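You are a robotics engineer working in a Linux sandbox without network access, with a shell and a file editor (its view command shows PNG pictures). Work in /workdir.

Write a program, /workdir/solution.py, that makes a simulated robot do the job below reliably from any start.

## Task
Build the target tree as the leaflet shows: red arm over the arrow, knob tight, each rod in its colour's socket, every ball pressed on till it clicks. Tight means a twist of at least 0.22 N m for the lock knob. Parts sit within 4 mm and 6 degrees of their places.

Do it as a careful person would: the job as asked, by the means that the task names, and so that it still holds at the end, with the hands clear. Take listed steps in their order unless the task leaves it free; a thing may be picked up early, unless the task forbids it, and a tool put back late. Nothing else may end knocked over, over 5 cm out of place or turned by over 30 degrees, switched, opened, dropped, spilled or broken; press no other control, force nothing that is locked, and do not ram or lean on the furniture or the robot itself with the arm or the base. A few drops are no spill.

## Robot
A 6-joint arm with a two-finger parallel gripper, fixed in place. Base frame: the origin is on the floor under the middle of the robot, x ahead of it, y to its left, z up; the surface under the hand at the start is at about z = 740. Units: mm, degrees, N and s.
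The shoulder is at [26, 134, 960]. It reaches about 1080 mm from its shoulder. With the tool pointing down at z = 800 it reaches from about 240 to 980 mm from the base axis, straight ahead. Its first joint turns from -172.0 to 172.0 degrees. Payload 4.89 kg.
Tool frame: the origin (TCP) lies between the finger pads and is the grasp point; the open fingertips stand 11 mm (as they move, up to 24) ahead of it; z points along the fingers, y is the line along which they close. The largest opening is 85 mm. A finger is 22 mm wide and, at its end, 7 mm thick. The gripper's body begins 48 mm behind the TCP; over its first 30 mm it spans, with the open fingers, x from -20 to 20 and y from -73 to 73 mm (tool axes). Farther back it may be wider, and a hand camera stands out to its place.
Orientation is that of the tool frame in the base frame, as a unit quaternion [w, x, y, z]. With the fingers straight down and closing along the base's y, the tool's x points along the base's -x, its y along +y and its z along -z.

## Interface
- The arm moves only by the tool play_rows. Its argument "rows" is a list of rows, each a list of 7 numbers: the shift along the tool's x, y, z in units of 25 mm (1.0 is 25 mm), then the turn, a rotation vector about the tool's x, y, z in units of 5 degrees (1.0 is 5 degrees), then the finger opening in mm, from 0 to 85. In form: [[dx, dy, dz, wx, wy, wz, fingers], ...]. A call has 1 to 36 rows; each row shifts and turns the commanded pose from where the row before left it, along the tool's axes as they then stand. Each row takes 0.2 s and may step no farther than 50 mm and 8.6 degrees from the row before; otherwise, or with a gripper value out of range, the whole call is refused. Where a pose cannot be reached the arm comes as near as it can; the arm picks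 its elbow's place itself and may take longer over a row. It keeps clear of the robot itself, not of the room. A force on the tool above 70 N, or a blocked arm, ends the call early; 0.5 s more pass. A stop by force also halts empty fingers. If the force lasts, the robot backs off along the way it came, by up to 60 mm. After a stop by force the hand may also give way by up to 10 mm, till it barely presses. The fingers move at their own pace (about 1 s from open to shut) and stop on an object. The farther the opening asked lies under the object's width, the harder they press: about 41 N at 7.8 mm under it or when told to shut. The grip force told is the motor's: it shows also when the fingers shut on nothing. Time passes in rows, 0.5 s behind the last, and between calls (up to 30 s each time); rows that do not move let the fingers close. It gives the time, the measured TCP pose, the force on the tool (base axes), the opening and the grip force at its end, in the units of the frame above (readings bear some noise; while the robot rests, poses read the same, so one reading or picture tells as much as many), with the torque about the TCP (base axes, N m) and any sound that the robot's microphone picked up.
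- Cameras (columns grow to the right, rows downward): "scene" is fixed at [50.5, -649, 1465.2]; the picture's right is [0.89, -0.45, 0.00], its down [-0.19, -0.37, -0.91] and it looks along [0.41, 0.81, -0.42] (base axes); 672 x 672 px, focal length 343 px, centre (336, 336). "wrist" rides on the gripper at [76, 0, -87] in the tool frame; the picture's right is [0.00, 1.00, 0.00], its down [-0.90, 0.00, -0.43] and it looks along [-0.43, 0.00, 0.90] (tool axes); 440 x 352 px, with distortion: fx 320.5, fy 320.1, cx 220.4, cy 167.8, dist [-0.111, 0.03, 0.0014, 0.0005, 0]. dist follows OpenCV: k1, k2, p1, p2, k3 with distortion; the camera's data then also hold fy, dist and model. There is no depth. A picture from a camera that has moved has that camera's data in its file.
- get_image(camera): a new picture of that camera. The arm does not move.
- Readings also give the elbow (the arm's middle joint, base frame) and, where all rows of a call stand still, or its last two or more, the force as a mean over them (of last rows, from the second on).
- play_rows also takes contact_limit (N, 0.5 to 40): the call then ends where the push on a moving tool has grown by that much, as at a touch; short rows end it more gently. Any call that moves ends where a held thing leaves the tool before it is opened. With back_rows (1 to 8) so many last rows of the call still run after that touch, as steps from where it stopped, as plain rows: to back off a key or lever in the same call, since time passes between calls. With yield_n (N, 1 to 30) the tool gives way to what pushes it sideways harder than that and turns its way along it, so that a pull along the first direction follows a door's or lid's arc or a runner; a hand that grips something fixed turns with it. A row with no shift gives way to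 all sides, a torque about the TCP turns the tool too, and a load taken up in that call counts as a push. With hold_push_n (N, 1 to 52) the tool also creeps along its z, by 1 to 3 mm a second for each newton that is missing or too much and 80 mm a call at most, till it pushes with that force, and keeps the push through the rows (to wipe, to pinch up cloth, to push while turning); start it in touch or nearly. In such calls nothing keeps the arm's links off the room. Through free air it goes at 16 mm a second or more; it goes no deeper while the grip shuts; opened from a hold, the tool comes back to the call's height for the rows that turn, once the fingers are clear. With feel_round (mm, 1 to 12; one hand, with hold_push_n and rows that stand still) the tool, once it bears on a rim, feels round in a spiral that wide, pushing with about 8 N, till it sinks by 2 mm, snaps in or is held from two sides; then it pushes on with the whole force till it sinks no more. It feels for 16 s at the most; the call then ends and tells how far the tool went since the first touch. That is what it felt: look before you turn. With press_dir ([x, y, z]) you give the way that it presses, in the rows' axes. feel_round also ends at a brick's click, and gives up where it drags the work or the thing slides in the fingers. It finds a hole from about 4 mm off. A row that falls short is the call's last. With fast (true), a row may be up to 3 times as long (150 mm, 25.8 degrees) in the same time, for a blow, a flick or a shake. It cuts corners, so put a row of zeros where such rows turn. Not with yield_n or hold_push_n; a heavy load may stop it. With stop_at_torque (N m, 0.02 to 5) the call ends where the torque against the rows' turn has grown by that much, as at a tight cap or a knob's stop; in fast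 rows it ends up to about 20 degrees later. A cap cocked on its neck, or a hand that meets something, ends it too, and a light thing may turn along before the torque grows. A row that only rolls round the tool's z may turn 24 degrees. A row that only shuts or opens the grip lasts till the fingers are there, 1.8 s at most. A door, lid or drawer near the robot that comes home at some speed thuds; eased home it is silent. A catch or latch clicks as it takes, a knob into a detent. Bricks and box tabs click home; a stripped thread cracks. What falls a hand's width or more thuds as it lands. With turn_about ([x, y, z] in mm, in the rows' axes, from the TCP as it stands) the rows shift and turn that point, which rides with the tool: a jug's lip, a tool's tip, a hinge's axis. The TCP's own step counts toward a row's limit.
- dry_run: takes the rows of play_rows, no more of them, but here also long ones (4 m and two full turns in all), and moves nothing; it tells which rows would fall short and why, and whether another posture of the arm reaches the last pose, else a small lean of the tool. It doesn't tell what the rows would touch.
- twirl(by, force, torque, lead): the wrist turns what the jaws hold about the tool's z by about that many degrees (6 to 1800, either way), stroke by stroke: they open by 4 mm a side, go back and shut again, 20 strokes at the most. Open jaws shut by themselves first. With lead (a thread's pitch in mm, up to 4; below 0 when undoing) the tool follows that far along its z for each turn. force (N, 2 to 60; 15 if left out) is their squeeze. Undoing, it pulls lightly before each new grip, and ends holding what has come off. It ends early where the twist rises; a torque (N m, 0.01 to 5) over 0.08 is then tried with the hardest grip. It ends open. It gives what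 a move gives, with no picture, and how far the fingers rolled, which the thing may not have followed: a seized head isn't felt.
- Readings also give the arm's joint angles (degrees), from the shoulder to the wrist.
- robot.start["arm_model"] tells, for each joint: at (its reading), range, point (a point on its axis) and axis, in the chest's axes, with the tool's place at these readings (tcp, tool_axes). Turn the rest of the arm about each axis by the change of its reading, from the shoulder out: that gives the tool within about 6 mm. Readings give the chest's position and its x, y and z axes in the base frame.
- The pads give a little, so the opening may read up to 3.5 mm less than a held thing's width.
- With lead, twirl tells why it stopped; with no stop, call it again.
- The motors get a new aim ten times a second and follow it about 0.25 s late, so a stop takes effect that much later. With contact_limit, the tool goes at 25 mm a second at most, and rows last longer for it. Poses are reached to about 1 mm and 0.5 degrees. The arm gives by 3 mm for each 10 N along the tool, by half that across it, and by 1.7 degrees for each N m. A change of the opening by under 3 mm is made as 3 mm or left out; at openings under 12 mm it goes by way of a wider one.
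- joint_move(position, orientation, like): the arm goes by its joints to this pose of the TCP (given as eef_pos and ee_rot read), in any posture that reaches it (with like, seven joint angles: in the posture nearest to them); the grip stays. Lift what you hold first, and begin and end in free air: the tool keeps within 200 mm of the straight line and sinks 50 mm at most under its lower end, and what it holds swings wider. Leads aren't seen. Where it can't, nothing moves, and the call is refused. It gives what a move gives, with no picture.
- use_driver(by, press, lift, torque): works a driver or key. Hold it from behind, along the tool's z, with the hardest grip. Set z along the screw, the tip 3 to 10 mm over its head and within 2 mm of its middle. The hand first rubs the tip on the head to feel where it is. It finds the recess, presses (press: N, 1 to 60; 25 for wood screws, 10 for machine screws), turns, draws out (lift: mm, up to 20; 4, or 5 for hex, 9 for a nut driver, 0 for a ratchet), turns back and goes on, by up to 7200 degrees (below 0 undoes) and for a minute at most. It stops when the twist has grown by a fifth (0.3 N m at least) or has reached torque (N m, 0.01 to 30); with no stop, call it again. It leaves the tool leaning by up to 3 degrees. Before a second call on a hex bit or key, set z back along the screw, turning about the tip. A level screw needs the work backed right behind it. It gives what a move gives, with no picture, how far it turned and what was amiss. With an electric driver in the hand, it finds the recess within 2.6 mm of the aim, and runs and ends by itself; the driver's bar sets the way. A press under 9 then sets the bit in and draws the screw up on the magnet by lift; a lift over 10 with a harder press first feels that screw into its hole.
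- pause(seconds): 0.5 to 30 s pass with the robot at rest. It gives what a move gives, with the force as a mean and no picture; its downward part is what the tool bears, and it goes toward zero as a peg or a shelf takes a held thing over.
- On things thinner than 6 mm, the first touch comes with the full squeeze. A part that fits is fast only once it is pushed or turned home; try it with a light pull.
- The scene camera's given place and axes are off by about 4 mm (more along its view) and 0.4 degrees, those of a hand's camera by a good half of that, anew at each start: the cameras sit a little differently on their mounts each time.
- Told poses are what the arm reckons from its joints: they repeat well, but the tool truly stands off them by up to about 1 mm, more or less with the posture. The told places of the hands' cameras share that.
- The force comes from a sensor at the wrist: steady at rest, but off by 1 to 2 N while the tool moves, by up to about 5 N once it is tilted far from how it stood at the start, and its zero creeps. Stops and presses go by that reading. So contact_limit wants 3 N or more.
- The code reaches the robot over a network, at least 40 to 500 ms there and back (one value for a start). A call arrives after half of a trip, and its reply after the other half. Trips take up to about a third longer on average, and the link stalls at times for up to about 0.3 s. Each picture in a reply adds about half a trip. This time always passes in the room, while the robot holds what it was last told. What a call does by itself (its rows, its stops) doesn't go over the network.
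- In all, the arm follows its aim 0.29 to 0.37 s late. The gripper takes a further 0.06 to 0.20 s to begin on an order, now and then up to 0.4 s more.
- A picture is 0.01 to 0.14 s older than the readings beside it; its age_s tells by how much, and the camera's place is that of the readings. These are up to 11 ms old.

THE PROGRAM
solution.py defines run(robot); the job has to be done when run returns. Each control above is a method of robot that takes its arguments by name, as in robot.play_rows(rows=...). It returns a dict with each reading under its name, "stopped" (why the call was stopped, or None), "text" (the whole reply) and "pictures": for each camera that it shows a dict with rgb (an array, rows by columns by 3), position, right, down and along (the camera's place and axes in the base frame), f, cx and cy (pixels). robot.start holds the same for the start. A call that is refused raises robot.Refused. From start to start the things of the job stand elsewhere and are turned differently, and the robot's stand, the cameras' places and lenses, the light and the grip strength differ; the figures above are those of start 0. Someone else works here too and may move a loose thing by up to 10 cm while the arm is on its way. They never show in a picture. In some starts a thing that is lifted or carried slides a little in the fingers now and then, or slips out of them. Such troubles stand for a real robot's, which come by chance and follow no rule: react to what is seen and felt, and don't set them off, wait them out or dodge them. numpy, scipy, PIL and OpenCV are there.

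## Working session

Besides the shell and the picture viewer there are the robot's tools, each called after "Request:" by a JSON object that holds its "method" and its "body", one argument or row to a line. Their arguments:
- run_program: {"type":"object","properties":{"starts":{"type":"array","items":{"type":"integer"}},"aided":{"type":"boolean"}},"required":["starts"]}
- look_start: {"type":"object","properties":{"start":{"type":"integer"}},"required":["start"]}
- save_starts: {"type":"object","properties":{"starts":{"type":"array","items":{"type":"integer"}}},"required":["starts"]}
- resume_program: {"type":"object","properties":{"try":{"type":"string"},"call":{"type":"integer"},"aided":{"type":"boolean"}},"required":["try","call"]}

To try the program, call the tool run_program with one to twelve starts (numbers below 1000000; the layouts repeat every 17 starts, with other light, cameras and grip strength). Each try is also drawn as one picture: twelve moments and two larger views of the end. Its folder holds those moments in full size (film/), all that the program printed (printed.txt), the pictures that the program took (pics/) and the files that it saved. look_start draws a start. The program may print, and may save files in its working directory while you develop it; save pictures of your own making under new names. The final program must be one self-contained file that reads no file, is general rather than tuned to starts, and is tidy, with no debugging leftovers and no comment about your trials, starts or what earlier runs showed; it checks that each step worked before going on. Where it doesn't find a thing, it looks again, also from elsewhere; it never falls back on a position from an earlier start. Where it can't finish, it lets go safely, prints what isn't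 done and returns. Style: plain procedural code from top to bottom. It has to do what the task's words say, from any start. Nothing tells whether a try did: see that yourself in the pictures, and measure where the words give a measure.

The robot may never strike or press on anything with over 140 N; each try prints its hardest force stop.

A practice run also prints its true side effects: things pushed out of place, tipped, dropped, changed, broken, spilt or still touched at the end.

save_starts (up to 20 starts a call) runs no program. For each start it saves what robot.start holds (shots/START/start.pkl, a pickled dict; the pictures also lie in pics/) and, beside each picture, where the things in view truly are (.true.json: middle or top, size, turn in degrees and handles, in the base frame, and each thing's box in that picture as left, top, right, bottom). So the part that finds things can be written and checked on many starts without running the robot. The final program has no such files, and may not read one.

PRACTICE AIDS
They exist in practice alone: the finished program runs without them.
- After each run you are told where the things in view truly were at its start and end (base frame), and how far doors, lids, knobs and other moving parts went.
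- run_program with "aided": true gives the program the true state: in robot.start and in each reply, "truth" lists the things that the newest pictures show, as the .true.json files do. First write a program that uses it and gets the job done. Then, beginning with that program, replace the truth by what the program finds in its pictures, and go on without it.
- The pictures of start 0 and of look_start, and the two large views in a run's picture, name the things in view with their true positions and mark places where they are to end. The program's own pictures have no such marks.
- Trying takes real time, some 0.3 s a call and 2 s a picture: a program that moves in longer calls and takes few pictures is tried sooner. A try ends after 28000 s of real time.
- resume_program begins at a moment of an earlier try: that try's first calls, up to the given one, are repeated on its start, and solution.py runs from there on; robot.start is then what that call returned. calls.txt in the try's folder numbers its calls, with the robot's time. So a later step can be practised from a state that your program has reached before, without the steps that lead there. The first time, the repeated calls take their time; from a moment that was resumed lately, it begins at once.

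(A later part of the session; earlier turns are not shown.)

Request:
{"method": "run_program", "body": {
  "starts": [105,106,107,108,109,110,111,112,113,114,115,116]
}}

```text
start 105: the program ran to its end; ended at 849 s after 324 calls; force stops 0; side effects: none; picture: runs/026_start105/film.png
truly, at the start (base frame, mm): target tree foot middle [522.0, 447.0, 784.0], turned 77.0 degrees; five-arm hub middle [383.0, 674.0, 757.0], turned -56.0 degrees; red target rod middle [861.0, 309.0, 778.0], turned -40.0 degrees; blue target rod middle [965.0, 222.0, 800.0], turned -40.0 degrees; yellow target rod middle [826.0, 337.0, 785.0], turned -40.0 degrees; green target rod middle [896.0, 280.0, 808.0], turned -40.0 degrees; orange target rod middle [930.0, 251.0, 793.0], turned -40.0 degrees; lock knob middle [710.0, 539.0, 764.0], turned -131.0 degrees; target ball middle [632.0, 284.0, 756.0], turned -90.0 degrees; target ball middle [916.0, 92.0, 756.0], turned -5.0 degrees; target ball middle [670.0, 166.0, 756.0], turned 148.0 degrees; target ball middle [714.0, 437.0, 756.0], turned -113.0 degrees; large target ball middle [749.0, 99.0, 761.0], turned 132.0 degrees
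truly, at the end (base frame, mm): target tree foot middle [521.0, 446.0, 784.0], turned 77.0 degrees; five-arm hub middle [525.0, 445.0, 802.0], turned 77.0 degrees; red target rod middle [576.0, 434.0, 827.0], turned -34.0 degrees; blue target rod middle [556.0, 504.0, 846.0], turned 23.0 degrees; yellow target rod middle [481.0, 491.0, 833.0], turned 7.0 degrees; green target rod middle [456.0, 418.0, 853.0], turned -19.0 degrees; orange target rod middle [526.0, 383.0, 840.0], turned -20.0 degrees; lock knob middle [521.0, 446.0, 841.0], turned -31.0 degrees; target ball middle [423.0, 404.0, 916.0], turned -43.0 degrees; target ball middle [596.0, 429.0, 864.0], turned -87.0 degrees; target ball middle [572.0, 531.0, 903.0], turned 38.0 degrees; target ball middle [465.0, 510.0, 877.0], turned -168.0 degrees; target ball middle [528.0, 355.0, 890.0], turned -139.0 degrees; large target ball middle [521.0, 446.0, 878.0], turned 169.0 degrees; target tree leaflet middle [795.0, 657.0, 873.0], turned -42.0 degrees; ball holder middle [764.0, 226.0, 745.0], turned -45.0 degrees
[slid] ball for the green rod [ 0.6  0.6 -1.1 -0.   0.3  1.9]
built 13 of 13; sim 849 s, real 1124 s, calls 324

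start 106: the program ran to its end; ended at 724 s after 315 calls; force stops 0; side effects: none; picture: runs/026_start106/film.png
truly, at the start (base frame, mm): target tree foot middle [507.0, 320.0, 784.0], turned 52.0 degrees; five-arm hub middle [350.0, 431.0, 757.0], turned 117.0 degrees; red target rod middle [767.0, 249.0, 778.0], turned -41.0 degrees; blue target rod middle [868.0, 160.0, 800.0], turned -41.0 degrees; yellow target rod middle [733.0, 279.0, 785.0], turned -41.0 degrees; green target rod middle [800.0, 219.0, 808.0], turned -41.0 degrees; orange target rod middle [834.0, 190.0, 793.0], turned -41.0 degrees; lock knob middle [531.0, 525.0, 764.0], turned 46.0 degrees; target ball middle [925.0, 247.0, 756.0], turned -81.0 degrees; target ball middle [575.0, 445.0, 756.0], turned -113.0 degrees; target ball middle [645.0, 464.0, 756.0], turned -101.0 degrees; target ball middle [589.0, 241.0, 756.0], turned 63.0 degrees; target ball middle [1014.0, 226.0, 756.0], turned -128.0 degrees; large target ball middle [642.0, 315.0, 761.0], turned 47.0 degrees; ball holder middle [693.0, 156.0, 745.0], turned -45.0 degrees
truly, at the end (base frame, mm): target tree foot middle [507.0, 320.0, 784.0], turned 51.0 degrees; five-arm hub middle [511.0, 318.0, 802.0], turned 53.0 degrees; red target rod middle [552.0, 286.0, 827.0], turned -49.0 degrees; blue target rod middle [563.0, 359.0, 847.0], turned -21.0 degrees; yellow target rod middle [490.0, 378.0, 833.0], turned -9.0 degrees; green target rod middle [436.0, 323.0, 853.0], turned -12.0 degrees; orange target rod middle [486.0, 261.0, 840.0], turned -28.0 degrees; lock knob middle [507.0, 320.0, 841.0], turned 123.0 degrees; target ball middle [589.0, 376.0, 903.0], turned -65.0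 degrees; target ball middle [568.0, 274.0, 864.0], turned -88.0 degrees; target ball middle [476.0, 234.0, 890.0], turned -166.0 degrees; target ball middle [483.0, 402.0, 877.0], turned 24.0 degrees; target ball middle [401.0, 324.0, 916.0], turned 164.0 degrees; large target ball middle [507.0, 320.0, 878.0], turned 52.0 degrees; ball holder middle [693.0, 156.0, 745.0], turned -45.0 degrees; rod holder middle [800.0, 220.0, 752.0], turned -41.0 degrees
built 13 of 13; sim 724 s, real 953 s, calls 315

start 107: the program ran to its end; ended at 942 s after 349 calls; force stops 0; side effects: none; picture: runs/026_start107/film.png
truly, at the start (base frame, mm): target tree foot middle [505.0, 329.0, 784.0], turned -114.0 degrees; five-arm hub middle [326.0, 465.0, 757.0], turned 141.0 degrees; red target rod middle [745.0, 218.0, 778.0], turned -47.0 degrees; blue target rod middle [838.0, 119.0, 800.0], turned -47.0 degrees; yellow target rod middle [714.0, 250.0, 785.0], turned -47.0 degrees; green target rod middle [776.0, 185.0, 808.0], turned -47.0 degrees; orange target rod middle [807.0, 152.0, 793.0], turned -47.0 degrees; lock knob middle [360.0, 305.0, 764.0], turned -147.0 degrees; target ball middle [474.0, 187.0, 756.0], turned -14.0 degrees; target ball middle [567.0, 63.0, 756.0], turned 168.0 degrees; target ball middle [734.0, 14.0, 756.0], turned -63.0 degrees; target ball middle [603.0, 427.0, 756.0], turned -132.0 degrees; target ball middle [563.0, 198.0, 756.0], turned -67.0 degrees; large target ball middle [637.0, 290.0, 761.0], turned -97.0 degrees
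truly, at the end (base frame, mm): target tree foot middle [505.0, 330.0, 784.0], turned -114.0 degrees; five-arm hub middle [501.0, 331.0, 802.0], turned -113.0 degrees; red target rod middle [454.0, 351.0, 827.0], turned -15.0 degrees; blue target rod middle [461.0, 279.0, 846.0], turned -22.0 degrees; yellow target rod middle [536.0, 278.0, 833.0], turned -43.0 degrees; green target rod middle [575.0, 345.0, 853.0], turned -37.0 degrees; orange target rod middle [511.0, 393.0, 840.0], turned -1.0 degrees; lock knob middle [505.0, 330.0, 841.0], turned -66.0 degrees; target ball middle [435.0, 359.0, 864.0], turned 27.0 degrees; target ball middle [440.0, 255.0, 903.0], turned -167.0 degrees; target ball middle [610.0, 353.0, 916.0], turned -34.0 degrees; target ball middle [548.0, 257.0, 877.0], turned -105.0 degrees; target ball middle [514.0, 421.0, 890.0], turned -70.0 degrees; large target ball middle [505.0, 330.0, 878.0], turned -92.0 degrees; target tree leaflet middle [789.0, 509.0, 873.0], turned -46.0 degrees; ball holder middle [658.0, 120.0, 745.0], turned -45.0 degrees
[slid] blue rod [-5.4 -0.1 -4.1  0.   0.7  0.4]
[slid] blue rod [-0.4  0.3 13.1  0.   0.9 -0.1]
the blue rod did not go home
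built 13 of 13; sim 942 s, real 1209 s, calls 349

start 108: the program ran to its end; ended at 838 s after 382 calls; force stops 0; side effects: none; picture: runs/026_start108/film.png
truly, at the start (base frame, mm): target tree foot middle [592.0, 467.0, 784.0], turned -54.0 degrees; five-arm hub middle [440.0, 683.0, 757.0], turned -157.0 degrees; blue target rod middle [901.0, 263.0, 800.0], turned -37.0 degrees; yellow target rod middle [757.0, 372.0, 785.0], turned -37.0 degrees; green target rod middle [829.0, 318.0, 808.0], turned -37.0 degrees; orange target rod middle [865.0, 290.0, 793.0], turned -37.0 degrees; lock knob middle [526.0, 317.0, 764.0], turned -96.0 degrees; target ball middle [713.0, 442.0, 756.0], turned -21.0 degrees; target ball middle [709.0, 65.0, 756.0], turned -2.0 degrees; target ball middle [422.0, 418.0, 756.0], turned 125.0 degrees; target ball middle [896.0, 128.0, 756.0], turned -75.0 degrees; target ball middle [567.0, 267.0, 756.0], turned -60.0 degrees; large target ball middle [778.0, 110.0, 761.0], turned 157.0 degrees; ball holder middle [693.0, 226.0, 745.0], turned -45.0 degrees
truly, at the end (base frame, mm): target tree foot middle [592.0, 467.0, 784.0], turned -54.0 degrees; five-arm hub middle [588.0, 464.0, 802.0], turned -54.0 degrees; red target rod middle [546.0, 434.0, 827.0], turned -34.0 degrees; blue target rod middle [613.0, 403.0, 846.0], turned -24.0 degrees; yellow target rod middle [652.0, 467.0, 833.0], turned -33.0 degrees; green target rod middle [614.0, 535.0, 853.0], turned -21.0 degrees; orange target rod middle [540.0, 504.0, 840.0], turned -4.0 degrees; lock knob middle [592.0, 467.0, 841.0], turned 11.0 degrees; target ball middle [517.0, 520.0, 890.0], turned -82.0 degrees; target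 ball middle [622.0, 372.0, 903.0], turned 15.0 degrees; target ball middle [529.0, 422.0, 864.0], turned 112.0 degrees; target ball middle [625.0, 568.0, 916.0], turned 40.0 degrees; target ball middle [676.0, 466.0, 877.0], turned -53.0 degrees; large target ball middle [592.0, 467.0, 878.0], turned -165.0 degrees; target tree leaflet middle [801.0, 581.0, 873.0], turned -47.0 degrees; ball holder middle [693.0, 226.0, 745.0], turned -45.0 degrees
[slid] hub [ 0.4 -0.1  4.2  0.1 -0.4  2.8]
the large ball is not where it was seen
the ball for the green rod slipped out of the fingers
built 13 of 13; sim 838 s, real 1090 s, calls 382

start 109: the program ran to its end; ended at 1904 s after 833 calls; force stops 0; side effects: tt ball0 on the floor; picture: runs/026_start109/film.png
truly, at the start (base frame, mm): target tree foot middle [625.0, 486.0, 784.0], turned -145.0 degrees; five-arm hub middle [346.0, 502.0, 757.0], turned 66.0 degrees; red target rod middle [817.0, 304.0, 778.0], turned -48.0 degrees; blue target rod middle [908.0, 204.0, 800.0], turned -48.0 degrees; yellow target rod middle [787.0, 337.0, 785.0], turned -48.0 degrees; green target rod middle [847.0, 270.0, 808.0], turned -48.0 degrees; orange target rod middle [877.0, 237.0, 793.0], turned -48.0 degrees; lock knob middle [541.0, 559.0, 764.0], turned -29.0 degrees; target ball middle [990.0, 338.0, 756.0], turned -63.0 degrees; target ball middle [414.0, 418.0, 756.0], turned -73.0 degrees; target ball middle [625.0, 170.0, 756.0], turned 88.0 degrees; target ball middle [609.0, 313.0, 756.0], turned 99.0 degrees; target ball middle [559.0, 330.0, 756.0], turned 49.0 degrees; large target ball middle [694.0, 318.0, 761.0], turned -61.0 degrees; ball holder middle [693.0, 226.0,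 745.0], turned -45.0 degrees
truly, at the end (base frame, mm): target tree foot middle [624.0, 486.0, 784.0], turned -146.0 degrees; five-arm hub middle [622.0, 490.0, 802.0], turned -147.0 degrees; red target rod middle [593.0, 533.0, 827.0], turned -8.0 degrees; blue target rod middle [559.0, 468.0, 846.0], turned -6.0 degrees; yellow target rod middle [621.0, 426.0, 833.0], turned -27.0 degrees; green target rod middle [691.0, 461.0, 853.0], turned -41.0 degrees; orange target rod middle [664.0, 536.0, 840.0], turned -28.0 degrees; lock knob middle [624.0, 486.0, 841.0], turned 38.0 degrees; target ball middle [5.0, 296.0, 11.0], turned 110.0 degrees; target ball middle [582.0, 550.0, 864.0], turned -82.0 degrees; target ball middle [529.0, 459.0, 903.0], turned 104.0 degrees; target ball middle [682.0, 557.0, 890.0], turned 113.0 degrees; target ball middle [620.0, 402.0, 877.0], turned 42.0 degrees; large target ball middle [624.0, 486.0, 878.0], turned -88.0 degrees; target tree leaflet middle [819.0, 598.0, 873.0], turned -39.0 degrees; ball holder middle [695.0, 224.0, 745.0], turned -46.0 degrees
the hub slipped out of the fingers
[slid] hub [-0.7 -0.1 -0.1 -0.  -1.7  3.4]
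the lock knob is not where it was seen
the ball for the green rod slipped out of the fingers
the ball for the green rod slipped out of the fingers
the ball for the green rod is not to be seen
the ball for the green rod is not to be seen
the ball for the green rod is not to be seen
the ball for the green rod is not to be seen
the ball for the green rod is not to be seen
the ball for the green rod is not to be seen
the ball for the green rod is not to be seen
the ball for the green rod is not to be seen
Not done: ball for the green rod
built 12 of 13; sim 1904 s, real 1998 s, calls 833

start 110: the program ran to its end; ended at 781 s after 310 calls; force stops 0; side effects: none; picture: runs/026_start110/film.png
truly, at the start (base frame, mm): target tree foot middle [534.0, 497.0, 784.0], turned -49.0 degrees; five-arm hub middle [347.0, 640.0, 757.0], turned -169.0 degrees; red target rod middle [735.0, 340.0, 778.0], turned -48.0 degrees; blue target rod middle [826.0, 240.0, 800.0], turned -48.0 degrees; yellow target rod middle [705.0, 373.0, 785.0], turned -48.0 degrees; green target rod middle [765.0, 306.0, 808.0], turned -48.0 degrees; orange target rod middle [795.0, 273.0, 793.0], turned -48.0 degrees; lock knob middle [497.0, 613.0, 764.0], turned -88.0 degrees; target ball middle [800.0, 124.0, 756.0], turned -125.0 degrees; target ball middle [519.0, 343.0, 756.0], turned 74.0 degrees; target ball middle [692.0, 97.0, 756.0], turned 126.0 degrees; target ball middle [421.0, 411.0, 756.0], turned 159.0 degrees; large target ball middle [689.0, 468.0, 761.0], turned -142.0 degrees
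truly, at the end (base frame, mm): target tree foot middle [534.0, 497.0, 784.0], turned -49.0 degrees; five-arm hub middle [530.0, 494.0, 802.0], turned -49.0 degrees; red target rod middle [491.0, 460.0, 827.0], turned -30.0 degrees; blue target rod middle [560.0, 434.0, 846.0], turned -17.0 degrees; yellow target rod middle [594.0, 502.0, 833.0], turned -82.0 degrees; green target rod middle [550.0, 566.0, 853.0], turned -16.0 degrees; orange target rod middle [479.0, 530.0, 840.0], turned 2.0 degrees; lock knob middle [534.0, 497.0, 841.0], turned 0.0 degrees; target ball middle [572.0, 405.0, 903.0], turned -115.0 degrees; target ball middle [558.0, 600.0, 916.0], turned -161.0 degrees; target ball middle [618.0, 504.0, 877.0], turned 89.0 degrees; target ball middle [455.0, 544.0, 890.0], turned -172.0 degrees; target ball middle [475.0, 447.0, 864.0], turned 157.0 degrees; large target ball middle [534.0, 497.0, 878.0], turned -143.0 degrees; target tree leaflet middle [752.0, 668.0, 873.0], turned -37.0 degrees; ball holder middle [658.0, 262.0, 745.0], turned -45.0 degrees
built 13 of 13; sim 780 s, real 1026 s, calls 310

start 111: the program ran to its end; ended at 775 s after 339 calls; force stops 0; side effects: none; picture: runs/026_start111/film.png
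truly, at the start (base frame, mm): target tree foot middle [571.0, 364.0, 784.0], turned 148.0 degrees; five-arm hub middle [504.0, 551.0, 757.0], turned -52.0 degrees; red target rod middle [821.0, 298.0, 778.0], turned -41.0 degrees; blue target rod middle [924.0, 210.0, 800.0], turned -41.0 degrees; yellow target rod middle [787.0, 327.0, 785.0], turned -41.0 degrees; green target rod middle [855.0, 269.0, 808.0], turned -41.0 degrees; orange target rod middle [889.0, 239.0, 793.0], turned -41.0 degrees; lock knob middle [438.0, 448.0, 764.0], turned 64.0 degrees; target ball middle [662.0, 421.0, 756.0], turned 91.0 degrees; target ball middle [847.0, 118.0, 756.0], turned -68.0 degrees; target ball middle [657.0, 298.0, 756.0], turned 24.0 degrees; target ball middle [695.0, 486.0, 756.0], turned 140.0 degrees; target ball middle [596.0, 229.0, 756.0], turned -46.0 degrees; large target ball middle [844.0, 7.0, 761.0], turned 142.0 degrees
truly, at the end (base frame, mm): target tree foot middle [489.0, 344.0, 784.0], turned 148.0 degrees; five-arm hub middle [492.0, 348.0, 802.0], turned 148.0 degrees; red target rod middle [519.0, 392.0, 827.0], turned -13.0 degrees; blue target rod middle [446.0, 395.0, 846.0], turned 10.0 degrees; yellow target rod middle [434.0, 321.0, 833.0], turned -2.0 degrees; green target rod middle [495.0, 273.0, 853.0], turned -44.0 degrees; orange target rod middle [551.0, 328.0, 840.0], turned -46.0 degrees; lock knob middle [489.0, 344.0, 841.0], turned 123.0 degrees; target ball middle [411.0, 311.0, 877.0], turned 107.0 degrees; target ball middle [497.0, 238.0, 916.0], turned -72.0 degrees; target ball middle [425.0, 419.0, 903.0], turned 43.0 degrees; target ball middle [530.0, 409.0, 864.0], turned 150.0 degrees; target ball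 middle [579.0, 322.0, 890.0], turned -63.0 degrees; large target ball middle [489.0, 344.0, 878.0], turned 177.0 degrees; ball holder middle [728.0, 191.0, 745.0], turned -45.0 degrees
the foot is not where it was seen
built 13 of 13; sim 775 s, real 1032 s, calls 339

start 112: the program ran to its end; ended at 868 s after 338 calls; force stops 0; side effects: none; picture: runs/026_start112/film.png
truly, at the start (base frame, mm): target tree foot middle [539.0, 332.0, 784.0], turned 134.0 degrees; five-arm hub middle [456.0, 524.0, 757.0], turned 151.0 degrees; red target rod middle [808.0, 330.0, 778.0], turned -41.0 degrees; blue target rod middle [910.0, 241.0, 800.0], turned -41.0 degrees; yellow target rod middle [774.0, 360.0, 785.0], turned -41.0 degrees; green target rod middle [842.0, 301.0, 808.0], turned -41.0 degrees; orange target rod middle [876.0, 271.0, 793.0], turned -41.0 degrees; lock knob middle [547.0, 463.0, 764.0], turned 22.0 degrees; target ball middle [749.0, 41.0, 756.0], turned 109.0 degrees; target ball middle [873.0, 106.0, 756.0], turned -19.0 degrees; target ball middle [1011.0, 229.0, 756.0], turned 48.0 degrees; target ball middle [607.0, 267.0, 756.0], turned 18.0 degrees; target ball middle [646.0, 293.0, 756.0], turned -43.0 degrees; large target ball middle [671.0, 381.0, 761.0], turned -53.0 degrees
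truly, at the end (base frame, mm): target tree foot middle [539.0, 332.0, 784.0], turned 134.0 degrees; five-arm hub middle [542.0, 335.0, 802.0], turned 133.0 degrees; red target rod middle [580.0, 370.0, 827.0], turned -30.0 degrees; blue target rod middle [510.0, 393.0, 846.0], turned 13.0 degrees; yellow target rod middle [479.0, 325.0, 833.0], turned -38.0 degrees; green target rod middle [525.0, 262.0, 853.0], turned -45.0 degrees; orange target rod middle [594.0, 301.0, 840.0], turned -43.0 degrees; lock knob middle [539.0, 332.0, 841.0], turned 102.0 degrees; target ball middle [497.0, 422.0, 903.0], turned 168.0 degrees; target ball middle [618.0, 287.0, 890.0], turned -10.0 degrees; target ball middle [519.0, 228.0, 916.0], turned -7.0 degrees; target ball middle [455.0, 322.0, 877.0], turned -121.0 degrees; target ball middle [595.0, 384.0, 864.0], turned 113.0 degrees; large target ball middle [539.0, 332.0, 878.0], turned -60.0 degrees; ball holder middle [728.0, 191.0, 745.0], turned -45.0 degrees; rod holder middle [842.0, 301.0, 752.0], turned -41.0 degrees
the hub is not where it was seen
built 13 of 13; sim 868 s, real 1117 s, calls 338

start 113: the program ran to its end; ended at 1410 s after 560 calls; force stops 0; side effects: none; picture: runs/026_start113/film.png
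truly, at the start (base frame, mm): target tree foot middle [543.0, 376.0, 784.0], turned 82.0 degrees; five-arm hub middle [416.0, 502.0, 757.0], turned -26.0 degrees; red target rod middle [818.0, 278.0, 778.0], turned -42.0 degrees; blue target rod middle [918.0, 187.0, 800.0], turned -42.0 degrees; yellow target rod middle [785.0, 308.0, 785.0], turned -42.0 degrees; green target rod middle [852.0, 248.0, 808.0], turned -42.0 degrees; orange target rod middle [885.0, 218.0, 793.0], turned -42.0 degrees; lock knob middle [531.0, 532.0, 764.0], turned 92.0 degrees; target ball middle [717.0, 377.0, 756.0], turned -134.0 degrees; target ball middle [610.0, 148.0, 756.0], turned 68.0 degrees; target ball middle [743.0, 47.0, 756.0], turned -52.0 degrees; target ball middle [876.0, 329.0, 756.0], turned 62.0 degrees; target ball middle [980.0, 404.0, 756.0], turned -105.0 degrees; large target ball middle [620.0, 273.0, 761.0], turned -56.0 degrees
truly, at the end (base frame, mm): target tree foot middle [543.0, 376.0, 784.0], turned 82.0 degrees; five-arm hub middle [548.0, 376.0, 802.0], turned 81.0 degrees; red target rod middle [599.0, 368.0, 827.0], turned -34.0 degrees; blue target rod middle [574.0, 437.0, 846.0], turned -1.0 degrees; yellow target rod middle [501.0, 419.0, 833.0], turned -2.0 degrees; green target rod middle [480.0, 344.0, 853.0], turned -29.0 degrees; orange target rod middle [553.0, 313.0, 840.0], turned -39.0 degrees; lock knob middle [543.0, 376.0, 841.0], turned -11.0 degrees; target ball middle [620.0, 365.0, 864.0], turned -149.0 degrees; target ball middle [484.0, 436.0, 877.0], turned 111.0 degrees; target ball middle [448.0, 329.0, 916.0], turned 113.0 degrees; target ball middle [557.0, 286.0, 890.0], turned 48.0 degrees; target ball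 middle [588.0, 465.0, 903.0], turned 55.0 degrees; large target ball middle [543.0, 376.0, 878.0], turned -44.0 degrees; ball holder middle [728.0, 191.0, 745.0], turned -45.0 degrees; target tree leaflet middle [734.0, 663.0, 873.0], turned -53.0 degrees
the lock knob slipped out of the fingers
[slid] lock knob [ 0.6  0.3 -0.6 -0.2  1.1  3.7]
the ball for the yellow rod slipped out of the fingers
the ball for the blue rod slipped out of the fingers
built 13 of 13; sim 1410 s, real 1631 s, calls 560

start 114: the program ran to its end; ended at 771 s after 339 calls; force stops 0; side effects: none; picture: runs/026_start114/film.png
truly, at the start (base frame, mm): target tree foot middle [615.0, 466.0, 784.0], turned 62.0 degrees; five-arm hub middle [456.0, 380.0, 757.0], turned -89.0 degrees; red target rod middle [774.0, 329.0, 778.0], turned -45.0 degrees; blue target rod middle [870.0, 234.0, 800.0], turned -45.0 degrees; yellow target rod middle [742.0, 361.0, 785.0], turned -45.0 degrees; green target rod middle [806.0, 297.0, 808.0], turned -45.0 degrees; orange target rod middle [838.0, 265.0, 793.0], turned -45.0 degrees; lock knob middle [514.0, 275.0, 764.0], turned -32.0 degrees; target ball middle [787.0, 89.0, 756.0], turned -107.0 degrees; target ball middle [766.0, 253.0, 756.0], turned -142.0 degrees; target ball middle [812.0, 178.0, 756.0], turned -90.0 degrees; target ball middle [683.0, 112.0, 756.0], turned -127.0 degrees; target ball middle [578.0, 215.0, 756.0], turned -175.0 degrees; large target ball middle [949.0, 251.0, 761.0], turned 12.0 degrees
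truly, at the end (base frame, mm): target tree foot middle [615.0, 466.0, 784.0], turned 62.0 degrees; five-arm hub middle [619.0, 463.0, 802.0], turned 61.0 degrees; red target rod middle [664.0, 438.0, 827.0], turned -39.0 degrees; blue target rod middle [665.0, 512.0, 846.0], turned 17.0 degrees; yellow target rod middle [590.0, 520.0, 833.0], turned -1.0 degrees; green target rod middle [545.0, 457.0, 853.0], turned -27.0 degrees; orange target rod middle [603.0, 403.0, 840.0], turned -31.0 degrees; lock knob middle [615.0, 466.0, 841.0], turned 73.0 degrees; target ball middle [597.0, 375.0, 890.0], turned -86.0 degrees; target ball middle [509.0, 453.0, 916.0], turned -154.0 degrees; target ball middle [688.0, 533.0, 903.0], turned -56.0 degrees; target ball middle [580.0, 542.0, 877.0], turned -96.0 degrees; target ball middle [682.0, 428.0, 864.0], turned -172.0 degrees; large target ball middle [615.0, 466.0, 878.0], turned -8.0 degrees; target tree leaflet middle [836.0, 611.0, 873.0], turned -57.0 degrees; rod holder middle [806.0, 297.0, 752.0], turned -45.0 degrees
the hub is not where it was seen
built 13 of 13; sim 770 s, real 1023 s, calls 339

start 115: the program ran to its end; ended at 737 s after 303 calls; force stops 0; side effects: none; picture: runs/026_start115/film.png
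truly, at the start (base frame, mm): target tree foot middle [493.0, 399.0, 784.0], turned -139.0 degrees; five-arm hub middle [377.0, 564.0, 757.0], turned 121.0 degrees; red target rod middle [802.0, 312.0, 778.0], turned -47.0 degrees; blue target rod middle [895.0, 214.0, 800.0], turned -47.0 degrees; yellow target rod middle [771.0, 345.0, 785.0], turned -47.0 degrees; green target rod middle [833.0, 279.0, 808.0], turned -47.0 degrees; orange target rod middle [864.0, 247.0, 793.0], turned -47.0 degrees; lock knob middle [561.0, 575.0, 764.0], turned 107.0 degrees; target ball middle [557.0, 496.0, 756.0], turned 97.0 degrees; target ball middle [877.0, 89.0, 756.0], turned -38.0 degrees; target ball middle [928.0, 74.0, 756.0], turned -44.0 degrees; target ball middle [692.0, 313.0, 756.0], turned 71.0 degrees; target ball middle [729.0, 38.0, 756.0], turned 14.0 degrees; large target ball middle [629.0, 338.0, 761.0], turned -150.0 degrees; ball holder middle [728.0, 191.0, 745.0], turned -45.0 degrees
truly, at the end (base frame, mm): target tree foot middle [493.0, 399.0, 784.0], turned -139.0 degrees; five-arm hub middle [490.0, 402.0, 802.0], turned -140.0 degrees; red target rod middle [457.0, 442.0, 827.0], turned -11.0 degrees; blue target rod middle [430.0, 373.0, 846.0], turned 4.0 degrees; yellow target rod middle [497.0, 339.0, 833.0], turned -37.0 degrees; green target rod middle [562.0, 382.0, 853.0], turned -35.0 degrees; orange target rod middle [527.0, 453.0, 840.0], turned -18.0 degrees; lock knob middle [493.0, 399.0, 841.0], turned -162.0 degrees; target ball middle [444.0, 458.0, 864.0], turned -149.0 degrees; target ball middle [542.0, 476.0, 890.0], turned 3.0 degrees; target ball middle [401.0, 361.0, 903.0], turned -44.0 degrees; target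 ball middle [499.0, 314.0, 877.0], turned 92.0 degrees; large target ball middle [493.0, 399.0, 878.0], turned -139.0 degrees; target tree leaflet middle [797.0, 592.0, 873.0], turned -38.0 degrees; ball holder middle [728.0, 191.0, 745.0], turned -45.0 degrees
built 13 of 13; sim 737 s, real 982 s, calls 303

start 116: the program ran to its end; ended at 1090 s after 454 calls; force stops 0; side effects: none; picture: runs/026_start116/film.png
truly, at the start (base frame, mm): target tree foot middle [619.0, 513.0, 784.0], turned 64.0 degrees; five-arm hub middle [392.0, 585.0, 757.0], turned 21.0 degrees; red target rod middle [869.0, 290.0, 778.0], turned -50.0 degrees; blue target rod middle [956.0, 186.0, 800.0], turned -50.0 degrees; yellow target rod middle [840.0, 324.0, 785.0], turned -50.0 degrees; green target rod middle [898.0, 255.0, 808.0], turned -50.0 degrees; orange target rod middle [927.0, 221.0, 793.0], turned -50.0 degrees; lock knob middle [647.0, 371.0, 764.0], turned -20.0 degrees; target ball middle [697.0, 152.0, 756.0], turned 35.0 degrees; target ball middle [771.0, 340.0, 756.0], turned 80.0 degrees; target ball middle [685.0, 415.0, 756.0], turned -28.0 degrees; target ball middle [688.0, 300.0, 756.0], turned -48.0 degrees; target ball middle [514.0, 432.0, 756.0], turned 123.0 degrees; large target ball middle [1042.0, 303.0, 761.0], turned -66.0 degrees
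truly, at the end (base frame, mm): target tree foot middle [619.0, 513.0, 784.0], turned 64.0 degrees; five-arm hub middle [623.0, 511.0, 802.0], turned 63.0 degrees; red target rod middle [669.0, 488.0, 827.0], turned -50.0 degrees; blue target rod middle [666.0, 561.0, 846.0], turned 34.0 degrees; yellow target rod middle [591.0, 566.0, 833.0], turned 1.0 degrees; green target rod middle [548.0, 502.0, 853.0], turned -24.0 degrees; orange target rod middle [609.0, 450.0, 840.0], turned -27.0 degrees; lock knob middle [619.0, 513.0, 841.0], turned 85.0 degrees; target ball middle [514.0, 496.0, 916.0], turned 76.0 degrees; target ball middle [605.0, 422.0, 890.0], turned 80.0 degrees; target ball middle [580.0, 588.0, 877.0], turned 3.0 degrees; target ball middle [689.0, 583.0, 903.0], turned -16.0 degrees; target ball middle [688.0, 478.0, 864.0], turned 112.0 degrees; large target ball middle [619.0, 513.0, 878.0], turned -24.0 degrees; target tree leaflet middle [896.0, 635.0, 873.0], turned -55.0 degrees
the hub slipped out of the fingers
the blue rod is not where it was seen
built 13 of 13; sim 1090 s, real 1345 s, calls 454
```

```bash
cd /workdir; cat dev/debug.py | head -80; grep -n "slipped" runs/026_start1*/debug.txt
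```

```text
# ======== development wrapper
import pickle as _pickle, sys as _sys, time as _time, traceback as _tb
np.set_printoptions(suppress=True, linewidth=200, precision=1)
_LOG=[]; _D=SimpleNamespace(truth=None,n=0,out=[],hook=None)
def _say(*a):
    _D.out.append(' '.join(map(str,a)))
_print=print
def print(*a):
    _say('PRINT',*a); _print(*a)
class _Robot:
    def __init__(s,r): s.r=r; s.start=r.start; s.Refused=r.Refused
    def __getattr__(s,name):
        def f(**k):
            r=getattr(s.r,name)(**k); _D.n+=1
            _LOG.append((name,k,r))
            if name=='get_image': _D.truth=r.get('truth')
            else:
                keys=('clock','eef_pos','ee_rot','ft_force','wrist_torque','opening','grip_force','joint angles','elbow','joints allow','chest')
                ex=' | '.join(l for l in r['text'].split('\n') if not l.startswith(keys)).replace('the force on the tool changed by as much as was asked; the commanded pose now lies on the row\'s line, as far along as the tool got','CONTACT')
                h=''
                if S.held and S.held.seat.carrier.pose is not None:
                    t=shift(*r['eef_pos']); t[:3,:3]=Rotation.from_quat(np.roll(r['ee_rot'],-1)).as_matrix(); h=(inverse(place_of(S.held.seat))@t@S.held.in_hand)[:3,3]
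                    h='seat%s'%h if length(h)<80 else ''
                _say('  #%d'%_D.n,_sys._getframe(2).f_code.co_name,len(k.get('rows',[])),{a:b for a,b in k.items() if a not in('rows','press_dir','turn_about')} or '','t',r['clock'],r['eef_pos'],'F',r['ft_force'],'o',r['opening'],h,ex[:260])
            return r
        return f
def _true(part):
    if not _D.truth or part.pose is None or part.name in('tree','rod holder'): return ''
    key={'foot':'tree foot','hub':'hub','lock knob':'knob','large ball':'large'}.get(part.name) or ('target ball' if 'ball' in part.name else part.name.replace(' ',' target '))
    L={'foot':87,'hub':33,'lock knob':48,'large ball':41}.get(part.name) or (32 if 'ball' in part.name else ROD_LENGTHS[COLOUR_NAMES.index(part.name.split()[0])])
    c=apply(part.pose,np.array([[4.2*(part.name=='hub'),0,L/2]]))[0]
    ts=[t for t in _D.truth if key in t['name']]
    if not ts: return ''
    t=min(ts,key=lambda t:length(c-t['centre']))
    s='err%s tilt %.1f/%s'%(c-t['centre'],np.degrees(np.arccos(np.clip(part.pose[2,2],-1,1))),t['tilt'])
    if part.name in('foot','hub'): s+=' yaw %.1f'%((heading(part.pose[:3,0])-t['yaw']+270)%360-180)
    return s
_fit=fit
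def fit(parts,views,frame,*a,**k):
    p0=parts[0].pose; r=_fit(parts,views,frame,*a,**k); who=_sys._getframe(1).f_code.co_name
    if who not in('candidates','find_part','find_fallen') and not (who=='follow_held' and len(a)>1):
        d=step_between(frame,parts[0].pose@inverse(p0)@frame); p=parts[-1] if len(parts)==1 else parts[1]
        _say('    fit #%d'%_D.n,who,p.name,'%.2f/%d'%r,d,_true(p))
        if _D.hook: _D.hook(who,parts,views[-1])
    return r
def _wrap(name,after=None):
    f=globals()[name]
    def g(*a,**k):
        t=_time.time(); _say(name.upper(),getattr(a[0],'name','') if a else '')
        r=f(*a,**k)
        if after: _say('   ',name,'%.1fs'%(_time.time()-t),after(r,*a))
        return r
    globals()[name]=g
_wrap('find_all',lambda r,*a:[(p.name[-9:],None if p.pose is None else p.pose[:3,3].round().tolist(),*(() if p.pose is None or p.pose[2,2]>0.8 else ('lying',))) for p in S.parts]+[len(S.boxes)])
_wrap('calibrate',lambda r,*a:step_between(np.eye(4),S.hand_eye).round(2).tolist())
_wrap('plan_grasp',lambda g,p,s:g and ('lean %.0f h%.0f bite %.0f o%.0f'%(np.degrees(np.arctan2(inverse(g.hold)[0,2],-g.hold[2,2])),g.height,fingertip(p.widths[-1])-g.pinch[2],g.opening),'roll %.0f tilt %.0f'%(posture((p.pose@g.hold)[None]).roll[0],np.degrees(np.arccos(np.clip(-(p.pose@g.hold)[2,2],-1,1)))),'seat' if s is p.seat else 'rest' if s else 'move'))
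_wrap('find_fallen',lambda r,p,v,spot:('%.2f'%r,spot,_true(p)))
_wrap('sightings',lambda r,*a:np.round(r[:5]).tolist())
for _n in ('pick','mount','survey','put_down','wiggle','inspect'): _wrap(_n)
_fh=follow_held
def follow_held(view):
    p=S.held; g=p.as_gripped; _fh(view)
    if p.as_gripped is not g:
        pads=shift(*S.pinch); d=step_between(pads,p.as_gripped@inverse(g)@pads); _say('    SLID',d,_true(p)); _print('[slid]',p.name,d)
_run=run
def run(robot):
    t=_time.time()
    try: _run(_Robot(robot))
    except Exception: _say(_tb.format_exc()); _print(_tb.format_exc()[-500:])
    _print('built',sum(p.built for p in S.parts)-1,'of 13; sim %.0f s, real %.0f s, calls %d'%(S.reading['clock'],_time.time()-t,_D.n))
    _pickle.dump(_SNAP,open('snap.pkl','wb'))
    open('debug.txt','w').write('\n'.join(_D.out))
    for name,k,r in _LOG:
        for p in r.get('pictures',{}).values(): p['rgb']=cv2.imencode('.png',p['rgb'])[1]
    _pickle.dump((robot.start,_LOG),open('log.pkl','wb'))
runs/026_start108/debug.txt:430:PRINT the ball for the green rod slipped out of the fingers
runs/026_start109/debug.txt:40:PRINT the hub slipped out of the fingers
runs/026_start109/debug.txt:534:PRINT the ball for the green rod slipped out of the fingers
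runs/026_start109/debug.txt:599:PRINT the ball for the green rod slipped out of the fingers
runs/026_start113/debug.txt:70:PRINT the lock knob slipped out of the fingers
runs/026_start113/debug.txt:435:PRINT the ball for the yellow rod slipped out of the fingers
runs/026_start113/debug.txt:549:PRINT the ball for the blue rod slipped out of the fingers
runs/026_start116/debug.txt:42:PRINT the hub slipped out of the fingers
```

```bash
cd /workdir && grep -n "left the tool" runs/02[3-6]_start*/debug.txt | cut -c1-260; cat tmp/v.py
```

```text
runs/024_start73/debug.txt:284:  #227 travel 21  t 559.5 [410.6, 371.3, 911.8] F [-1.2, 0.0, -1.5] o 0.0 seat[ 0.2 -0.5 43.2] heard: thud | stopped in row 21: the held thing left the tool; the commanded pose is now the measured one
runs/024_start92/debug.txt:336:  #263 travel 13  t 598.6 [422.4, 390.7, 828.5] F [0.6, -0.2, -0.4] o 0.0  stopped in row 4: the held thing left the tool; the commanded pose is now the measured one
runs/025_start97/debug.txt:322:  #254 travel 36  t 755.0 [586.8, 308.9, 862.7] F [-1.0, 0.3, 0.2] o 0.0  stopped in row 5: the held thing left the tool; the commanded pose is now the measured one
runs/026_start108/debug.txt:429:  #327 travel 36  t 734.0 [883.4, 142.7, 890.7] F [0.7, 0.9, 0.6] o 0.0  stopped in row 9: the held thing left the tool; the commanded pose is now the measured one
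runs/026_start109/debug.txt:39:  #39 straight 4 {'contact_limit': 12} t 86.8 [342.0, 503.1, 816.9] F [-0.1, -0.1, -0.4] o 0.0  stopped in row 4: the held thing left the tool; the commanded pose is now the measured one
runs/026_start109/debug.txt:533:  #428 travel 25  t 987.2 [947.1, 353.0, 834.4] F [1.4, -2.0, -1.1] o 0.0  stopped in row 4: the held thing left the tool; the commanded pose is now the measured one
runs/026_start109/debug.txt:598:  #487 travel 36  t 1115.0 [342.8, 591.1, 892.9] F [0.9, -2.7, -1.6] o 0.0  stopped in row 7: the held thing left the tool; the commanded pose is now the measured one
runs/026_start113/debug.txt:69:  #62 straight 4 {'contact_limit': 12} t 139.1 [530.4, 531.4, 811.7] F [-0.4, 0.2, -0.3] o 8.1  stopped in row 4: the held thing left the tool; the commanded pose is now the measured one
runs/026_start113/debug.txt:434:  #347 travel 36  t 914.9 [635.4, 205.2, 948.2] F [-1.0, -0.4, 0.3] o 0.0  heard: thud | stopped in row 29: the held thing left the tool; the commanded pose is now the measured one
runs/026_start113/debug.txt:548:  #438 travel 35  t 1117.0 [607.0, 482.5, 951.5] F [-1.6, 0.2, 0.1] o 0.0 seat[  2.4 -10.8  42. ] heard: thud | stopped in row 34: the held thing left the tool; the commanded pose is now the measured one
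runs/026_start116/debug.txt:41:  #40 travel 25  t 97.9 [425.3, 577.8, 828.5] F [-0.5, 0.2, 0.0] o 0.0  stopped in row 4: the held thing left the tool; the commanded pose is now the measured one
exec(open('/workdir/dev/lib.py').read())
ims=[]
def pic(run,n):
    p=runlog(run)[n-1][2]['pictures']['wrist']; return label(cv2.imdecode(p['rgb'],1).copy(),run[-7:]+' #%d'%n)
for a in sys.argv[1:]:
    r,ns=a.split(':')
    for n in ns.split(','): ims.append(pic('/workdir/runs/'+r.replace('_','_start'),int(n)))
grid(ims,min(len(ims),4))
```

```bash
cd /workdir && sed -n 515,625p runs/026_start109/debug.txt | cut -c1-230
```

```text
  #417 travel 12  t 969.0 [961.9, 326.4, 859.9] F [0.9, -1.7, -0.8] o 34.6  
SIGHTINGS ball for the green rod
    sightings 0.5s [[990.0, 338.0, 760.0]]
FIND_FALLEN ball for the green rod
    find_fallen 1.5s ('0.95', array([990.4, 337.9, 760. ]), '')
PLAN_GRASP ball for the green rod
    plan_grasp 0.2s ('lean -30 h20 bite 14 o41', 'roll 2 tilt 30', 'seat')
PICK ball for the green rod
  #419 travel 12  t 974.5 [985.0, 337.4, 853.4] F [1.5, -2.6, -0.1] o 40.9  
    fit #420 grip ball for the green rod 0.95/64 [0.1 0.2 0.  0.  0.  0. ] 
  #421 straight 1  t 975.7 [985.8, 336.2, 844.5] F [2.0, -2.3, -0.3] o 40.9  
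  #422 straight 4 {'contact_limit': 8} t 979.6 [984.7, 337.7, 769.1] F [1.5, -2.2, -0.1] o 40.9  
    fit #423 grip ball for the green rod 0.67/138 [ 0.1 -0.6  0.   0.   0.   0. ] 
  #424 straight 1 {'contact_limit': 8} t 980.8 [985.6, 336.9, 767.9] F [1.8, -2.5, 0.0] o 40.9  
  #425 set_fingers 1  t 982.4 [985.6, 336.9, 768.0] F [2.1, -2.3, -0.4] o 24.5  mean force: [1.92, -2.29, -0.18]
    fit #426 follow_held ball for the green rod 0.72/69 [-0.  -0.1 -0.3  0.   0.1 -0.1] 
  #427 straight 5 {'contact_limit': 12} t 985.7 [985.7, 336.9, 807.7] F [2.1, -2.0, -0.7] o 24.5  
MOUNT ball for the green rod
  #428 travel 25  t 987.2 [947.1, 353.0, 834.4] F [1.4, -2.0, -1.1] o 0.0  stopped in row 4: the held thing left the tool; the commanded pose is now the measured one
PRINT the ball for the green rod slipped out of the fingers
  #429 straight 6 {'contact_limit': 15} t 989.5 [946.7, 353.0, 874.7] F [1.5, -2.4, -1.0] o 0.0  
SURVEY 
  #430 travel 22  t 994.8 [251.9, 590.7, 1077.8] F [0.6, -0.5, -0.6] o 85.0  
  #432 travel 6  t 997.1 [392.7, 453.7, 1080.9] F [0.5, -0.1, -0.3] o 85.0  
  #434 travel 6  t 999.4 [532.2, 314.7, 1079.9] F [0.2, -0.3, -0.5] o 85.0  
  #436 travel 6  t 1001.7 [671.9, 175.5, 1081.0] F [0.8, -0.2, -0.2] o 85.0  
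  #438 travel 6  t 1004.0 [811.6, 37.1, 1079.6] F [0.4, -0.6, -0.1] o 85.0  
  #440 travel 4  t 1005.9 [855.6, 139.6, 1080.3] F [0.6, -0.4, -0.2] o 85.0  
  #442 travel 6  t 1008.1 [785.4, 289.9, 1080.7] F [0.5, -0.3, -0.5] o 85.0  
  #444 travel 6  t 1011.4 [644.6, 426.8, 1079.4] F [0.5, -0.5, -0.3] o 85.0  
  #446 travel 6  t 1013.6 [504.7, 567.1, 1079.2] F [0.7, -0.4, -0.6] o 85.0  
  #448 travel 6  t 1015.9 [364.6, 704.6, 1079.4] F [0.7, -0.5, -0.4] o 85.0  
FIND_ALL 
    find_all 9.4s [('foot', [624.0, 486.0, 740.0]), ('hub', [624.0, 486.0, 785.0]), ('lock knob', [624.0, 486.0, 817.0]), ('arge ball', [624.0, 486.0, 857.0]), ('green rod', [661.0, 472.0, 797.0]), ('blue rod', [586.0, 476.0, 797.
  #450 travel 22  t 1030.8 [944.0, 335.9, 859.0] F [1.1, -2.3, -0.6] o 85.0  
  #452 travel 11  t 1034.0 [945.7, 337.6, 839.6] F [1.4, -2.0, -0.4] o 85.0  
  #454 travel 12  t 1037.5 [945.9, 338.3, 859.4] F [0.9, -1.4, -1.1] o 85.0  
SIGHTINGS ball for the green rod
    sightings 0.4s [[976.0, 356.0, 752.0]]
FIND_FALLEN ball for the green rod
    find_fallen 1.5s ('0.95', array([976. , 355.7, 752. ]), '')
PLAN_GRASP ball for the green rod
    plan_grasp 0.5s None
PLAN_GRASP ball for the green rod
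    plan_grasp 3.3s ('lean 44 h20 bite 4 o33', 'roll -7 tilt 30', 'move')
PICK ball for the green rod
  #456 travel 13  t 1046.8 [926.3, 337.5, 841.3] F [1.4, -3.1, -0.9] o 32.9  
    fit #457 grip ball for the green rod 0.94/49 [ 0.5  0.1  0.  -0.  -0.   0. ] 
  #458 straight 1  t 1048.0 [932.1, 339.4, 834.3] F [1.5, -2.6, -0.7] o 32.9  
  #459 straight 4 {'contact_limit': 8} t 1051.8 [967.3, 351.8, 767.6] F [1.9, -3.1, -0.3] o 32.9  
    fit #460 grip ball for the green rod 0.78/98 [ 0.3 -0.2  0.  -0.  -0.   0. ] 
  #461 straight 1 {'contact_limit': 8} t 1053.1 [968.3, 352.6, 767.6] F [1.8, -3.0, -0.3] o 32.9  
  #462 set_fingers 1  t 1054.4 [968.2, 352.6, 767.6] F [1.8, -3.2, -0.4] o 24.5  mean force: [1.76, -3.08, -0.28]
    fit #463 follow_held ball for the green rod 0.86/43 [-0.1 -0.1 -0.6 -0.   0.  -0. ] 
  #464 straight 5 {'contact_limit': 12} t 1057.0 [949.9, 345.6, 802.7] F [1.9, -2.4, -0.5] o 24.5  
PUT_DOWN ball for the green rod
  #465 travel 36  t 1066.1 [644.3, 439.4, 968.2] F [0.4, -0.2, -0.3] o 24.5 seat[-64.4 -27.3   3.1] 
  #466 travel 36  t 1074.2 [355.9, 593.4, 855.8] F [-1.0, 2.4, -0.2] o 24.5  
  #467 travel 6  t 1076.2 [356.2, 593.6, 799.5] F [-1.0, 2.9, -0.3] o 24.5  
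  #468 straight 14 {'contact_limit': 4} t 1079.2 [356.4, 594.0, 771.8] F [-1.5, 2.5, 0.5] o 24.5  stopped in row 12: CONTACT
  #469 press 6 {'hold_push_n': 1.5} t 1081.1 [356.4, 594.0, 771.8] F [-1.3, 2.5, 0.3] o 24.5  mean force: [-1.59, 2.6, 1.35]
  #470 set_fingers 1  t 1082.5 [356.4, 594.0, 771.7] F [-1.4, 2.6, 0.1] o 34.6  mean force: [-1.45, 2.69, 0.03]
  #471 straight 6  t 1084.5 [355.8, 593.7, 831.7] F [-1.0, 2.5, -0.3] o 34.6  
  #472 travel 18  t 1088.9 [344.3, 591.8, 858.6] F [1.0, -0.4, -0.5] o 34.6  
  #474 travel 12  t 1092.4 [344.0, 592.0, 839.5] F [0.1, -0.3, 0.0] o 34.6  
  #476 travel 12  t 1095.9 [344.0, 592.2, 858.7] F [0.3, 0.2, -0.3] o 34.6  
SIGHTINGS ball for the green rod
    sightings 0.4s [[343.0, 592.0, 760.0]]
FIND_FALLEN ball for the green rod
    find_fallen 1.5s ('0.95', array([343.2, 592.5, 760. ]), '')
PLAN_GRASP ball for the green rod
    plan_grasp 0.7s ('lean -20 h20 bite 14 o41', 'roll 3 tilt 20', 'seat')
PICK ball for the green rod
  #478 travel 11  t 1101.8 [341.4, 589.4, 853.8] F [1.0, -2.4, -1.2] o 40.9  
    fit #479 grip ball for the green rod 1.00/60 [0.4 0.2 0.  0.  0.  0. ] 
  #480 straight 1  t 1103.2 [341.4, 590.7, 845.4] F [0.6, -2.2, -1.3] o 40.9  
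  #481 straight 4 {'contact_limit': 8} t 1107.0 [341.6, 589.3, 768.8] F [1.0, -2.1, -1.2] o 40.9  
    fit #482 grip ball for the green rod 0.89/132 [ 0.2  0.   0.  -0.   0.   0. ] 
  #483 straight 1 {'contact_limit': 8} t 1108.3 [341.8, 590.8, 768.8] F [1.2, -2.2, -0.9] o 40.9  
  #484 set_fingers 1  t 1109.6 [341.8, 590.8, 768.9] F [0.9, -2.5, -0.7] o 24.5  mean force: [0.76, -2.45, -0.82]
    fit #485 follow_held ball for the green rod 0.74/66 [ 0.1 -0.  -0.  -0.   0.3  0. ] 
  #486 straight 5 {'contact_limit': 12} t 1112.8 [342.3, 590.9, 808.8] F [0.7, -2.1, -1.5] o 24.5  
MOUNT ball for the green rod
  #487 travel 36  t 1115.0 [342.8, 591.1, 892.9] F [0.9, -2.7, -1.6] o 0.0  stopped in row 7: the held thing left the tool; the commanded pose is now the measured one
PRINT the ball for the green rod slipped out of the fingers
  #488 straight 6 {'contact_limit': 15} t 1117.4 [342.6, 591.1, 933.0] F [0.9, -2.4, -1.5] o 0.0  heard: thud, thud
SURVEY 
  #489 travel 7  t 1119.6 [280.3, 620.1, 1080.1] F [0.5, -0.1, -0.9] o 85.0  
  #491 travel 8  t 1123.2 [467.8, 436.0, 1079.2] F [0.5, -0.1, -0.7] o 85.0  
  #493 travel 8  t 1125.8 [653.3, 250.4, 1079.8] F [0.0, -0.2, -0.4] o 85.0  
  #495 travel 8  t 1128.5 [840.4, 67.0, 1080.2] F [0.5, -0.2, -0.5] o 85.0  
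  #497 travel 3  t 1131.0 [854.0, 121.4, 1081.1] F [0.4, 0.1, -0.6] o 85.0  
  #499 travel 7  t 1133.5 [717.7, 314.5, 1080.4] F [0.9, -0.1, -0.4] o 85.0  
  #501 travel 8  t 1136.1 [529.6, 499.2, 1080.1] F [0.4, -0.4, -0.8] o 85.0  
  #503 travel 8  t 1138.8 [343.6, 684.2, 1080.2] F [0.6, -0.1, -0.3] o 85.0  
FIND_ALL 
    find_all 6.1s [('foot', [624.0, 487.0, 740.0]), ('hub', [624.0, 487.0, 785.0]), ('lock knob', [624.0, 487.0, 817.0]), ('arge ball', [624.0, 486.0, 857.0]), ('green rod', [661.0, 472.0, 797.0]), ('blue rod', [585.0, 477.0, 797.
SIGHTINGS ball for the green rod
    sightings 0.6s [[645.0, 499.0, 752.0], [913.0, 416.0, 756.0], [926.0, 205.0, 754.0], [727.0, 572.0, 752.0], [754.0, 210.0, 752.0]]
  #505 travel 20  t 1150.6 [633.1, 488.9, 876.0] F [0.8, -0.5, -0.2] o 85.0  
  #507 travel 18  t 1155.3 [644.6, 499.3, 882.1] F [0.7, -0.2, 0.1] o 85.0  
  #509 travel 18  t 1160.0 [633.1, 489.6, 877.0] F [0.6, -1.0, -0.3] o 85.0  
SIGHTINGS ball for the green rod
    sightings 0.3s [[682.0, 304.0, 752.0], [609.0, 466.0, 752.0], [789.0, 315.0, 752.0], [733.0, 564.0, 752.0]]
FIND_FALLEN ball for the green rod
    find_fallen 0.1s ('0.00', array([608.8, 466.4, 752. ]), '')
  #511 travel 26  t 1166.8 [886.4, 402.9, 856.9] F [1.3, -1.9, -1.1] o 85.0  
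  #513 travel 11  t 1170.1 [886.0, 402.1, 836.1] F [1.3, -2.2, -0.8] o 85.0  
  #515 travel 17  t 1174.6 [886.4, 402.3, 856.4] F [1.1, -2.0, -0.3] o 85.0  
SIGHTINGS ball for the green rod
    sightings 0.4s []
```

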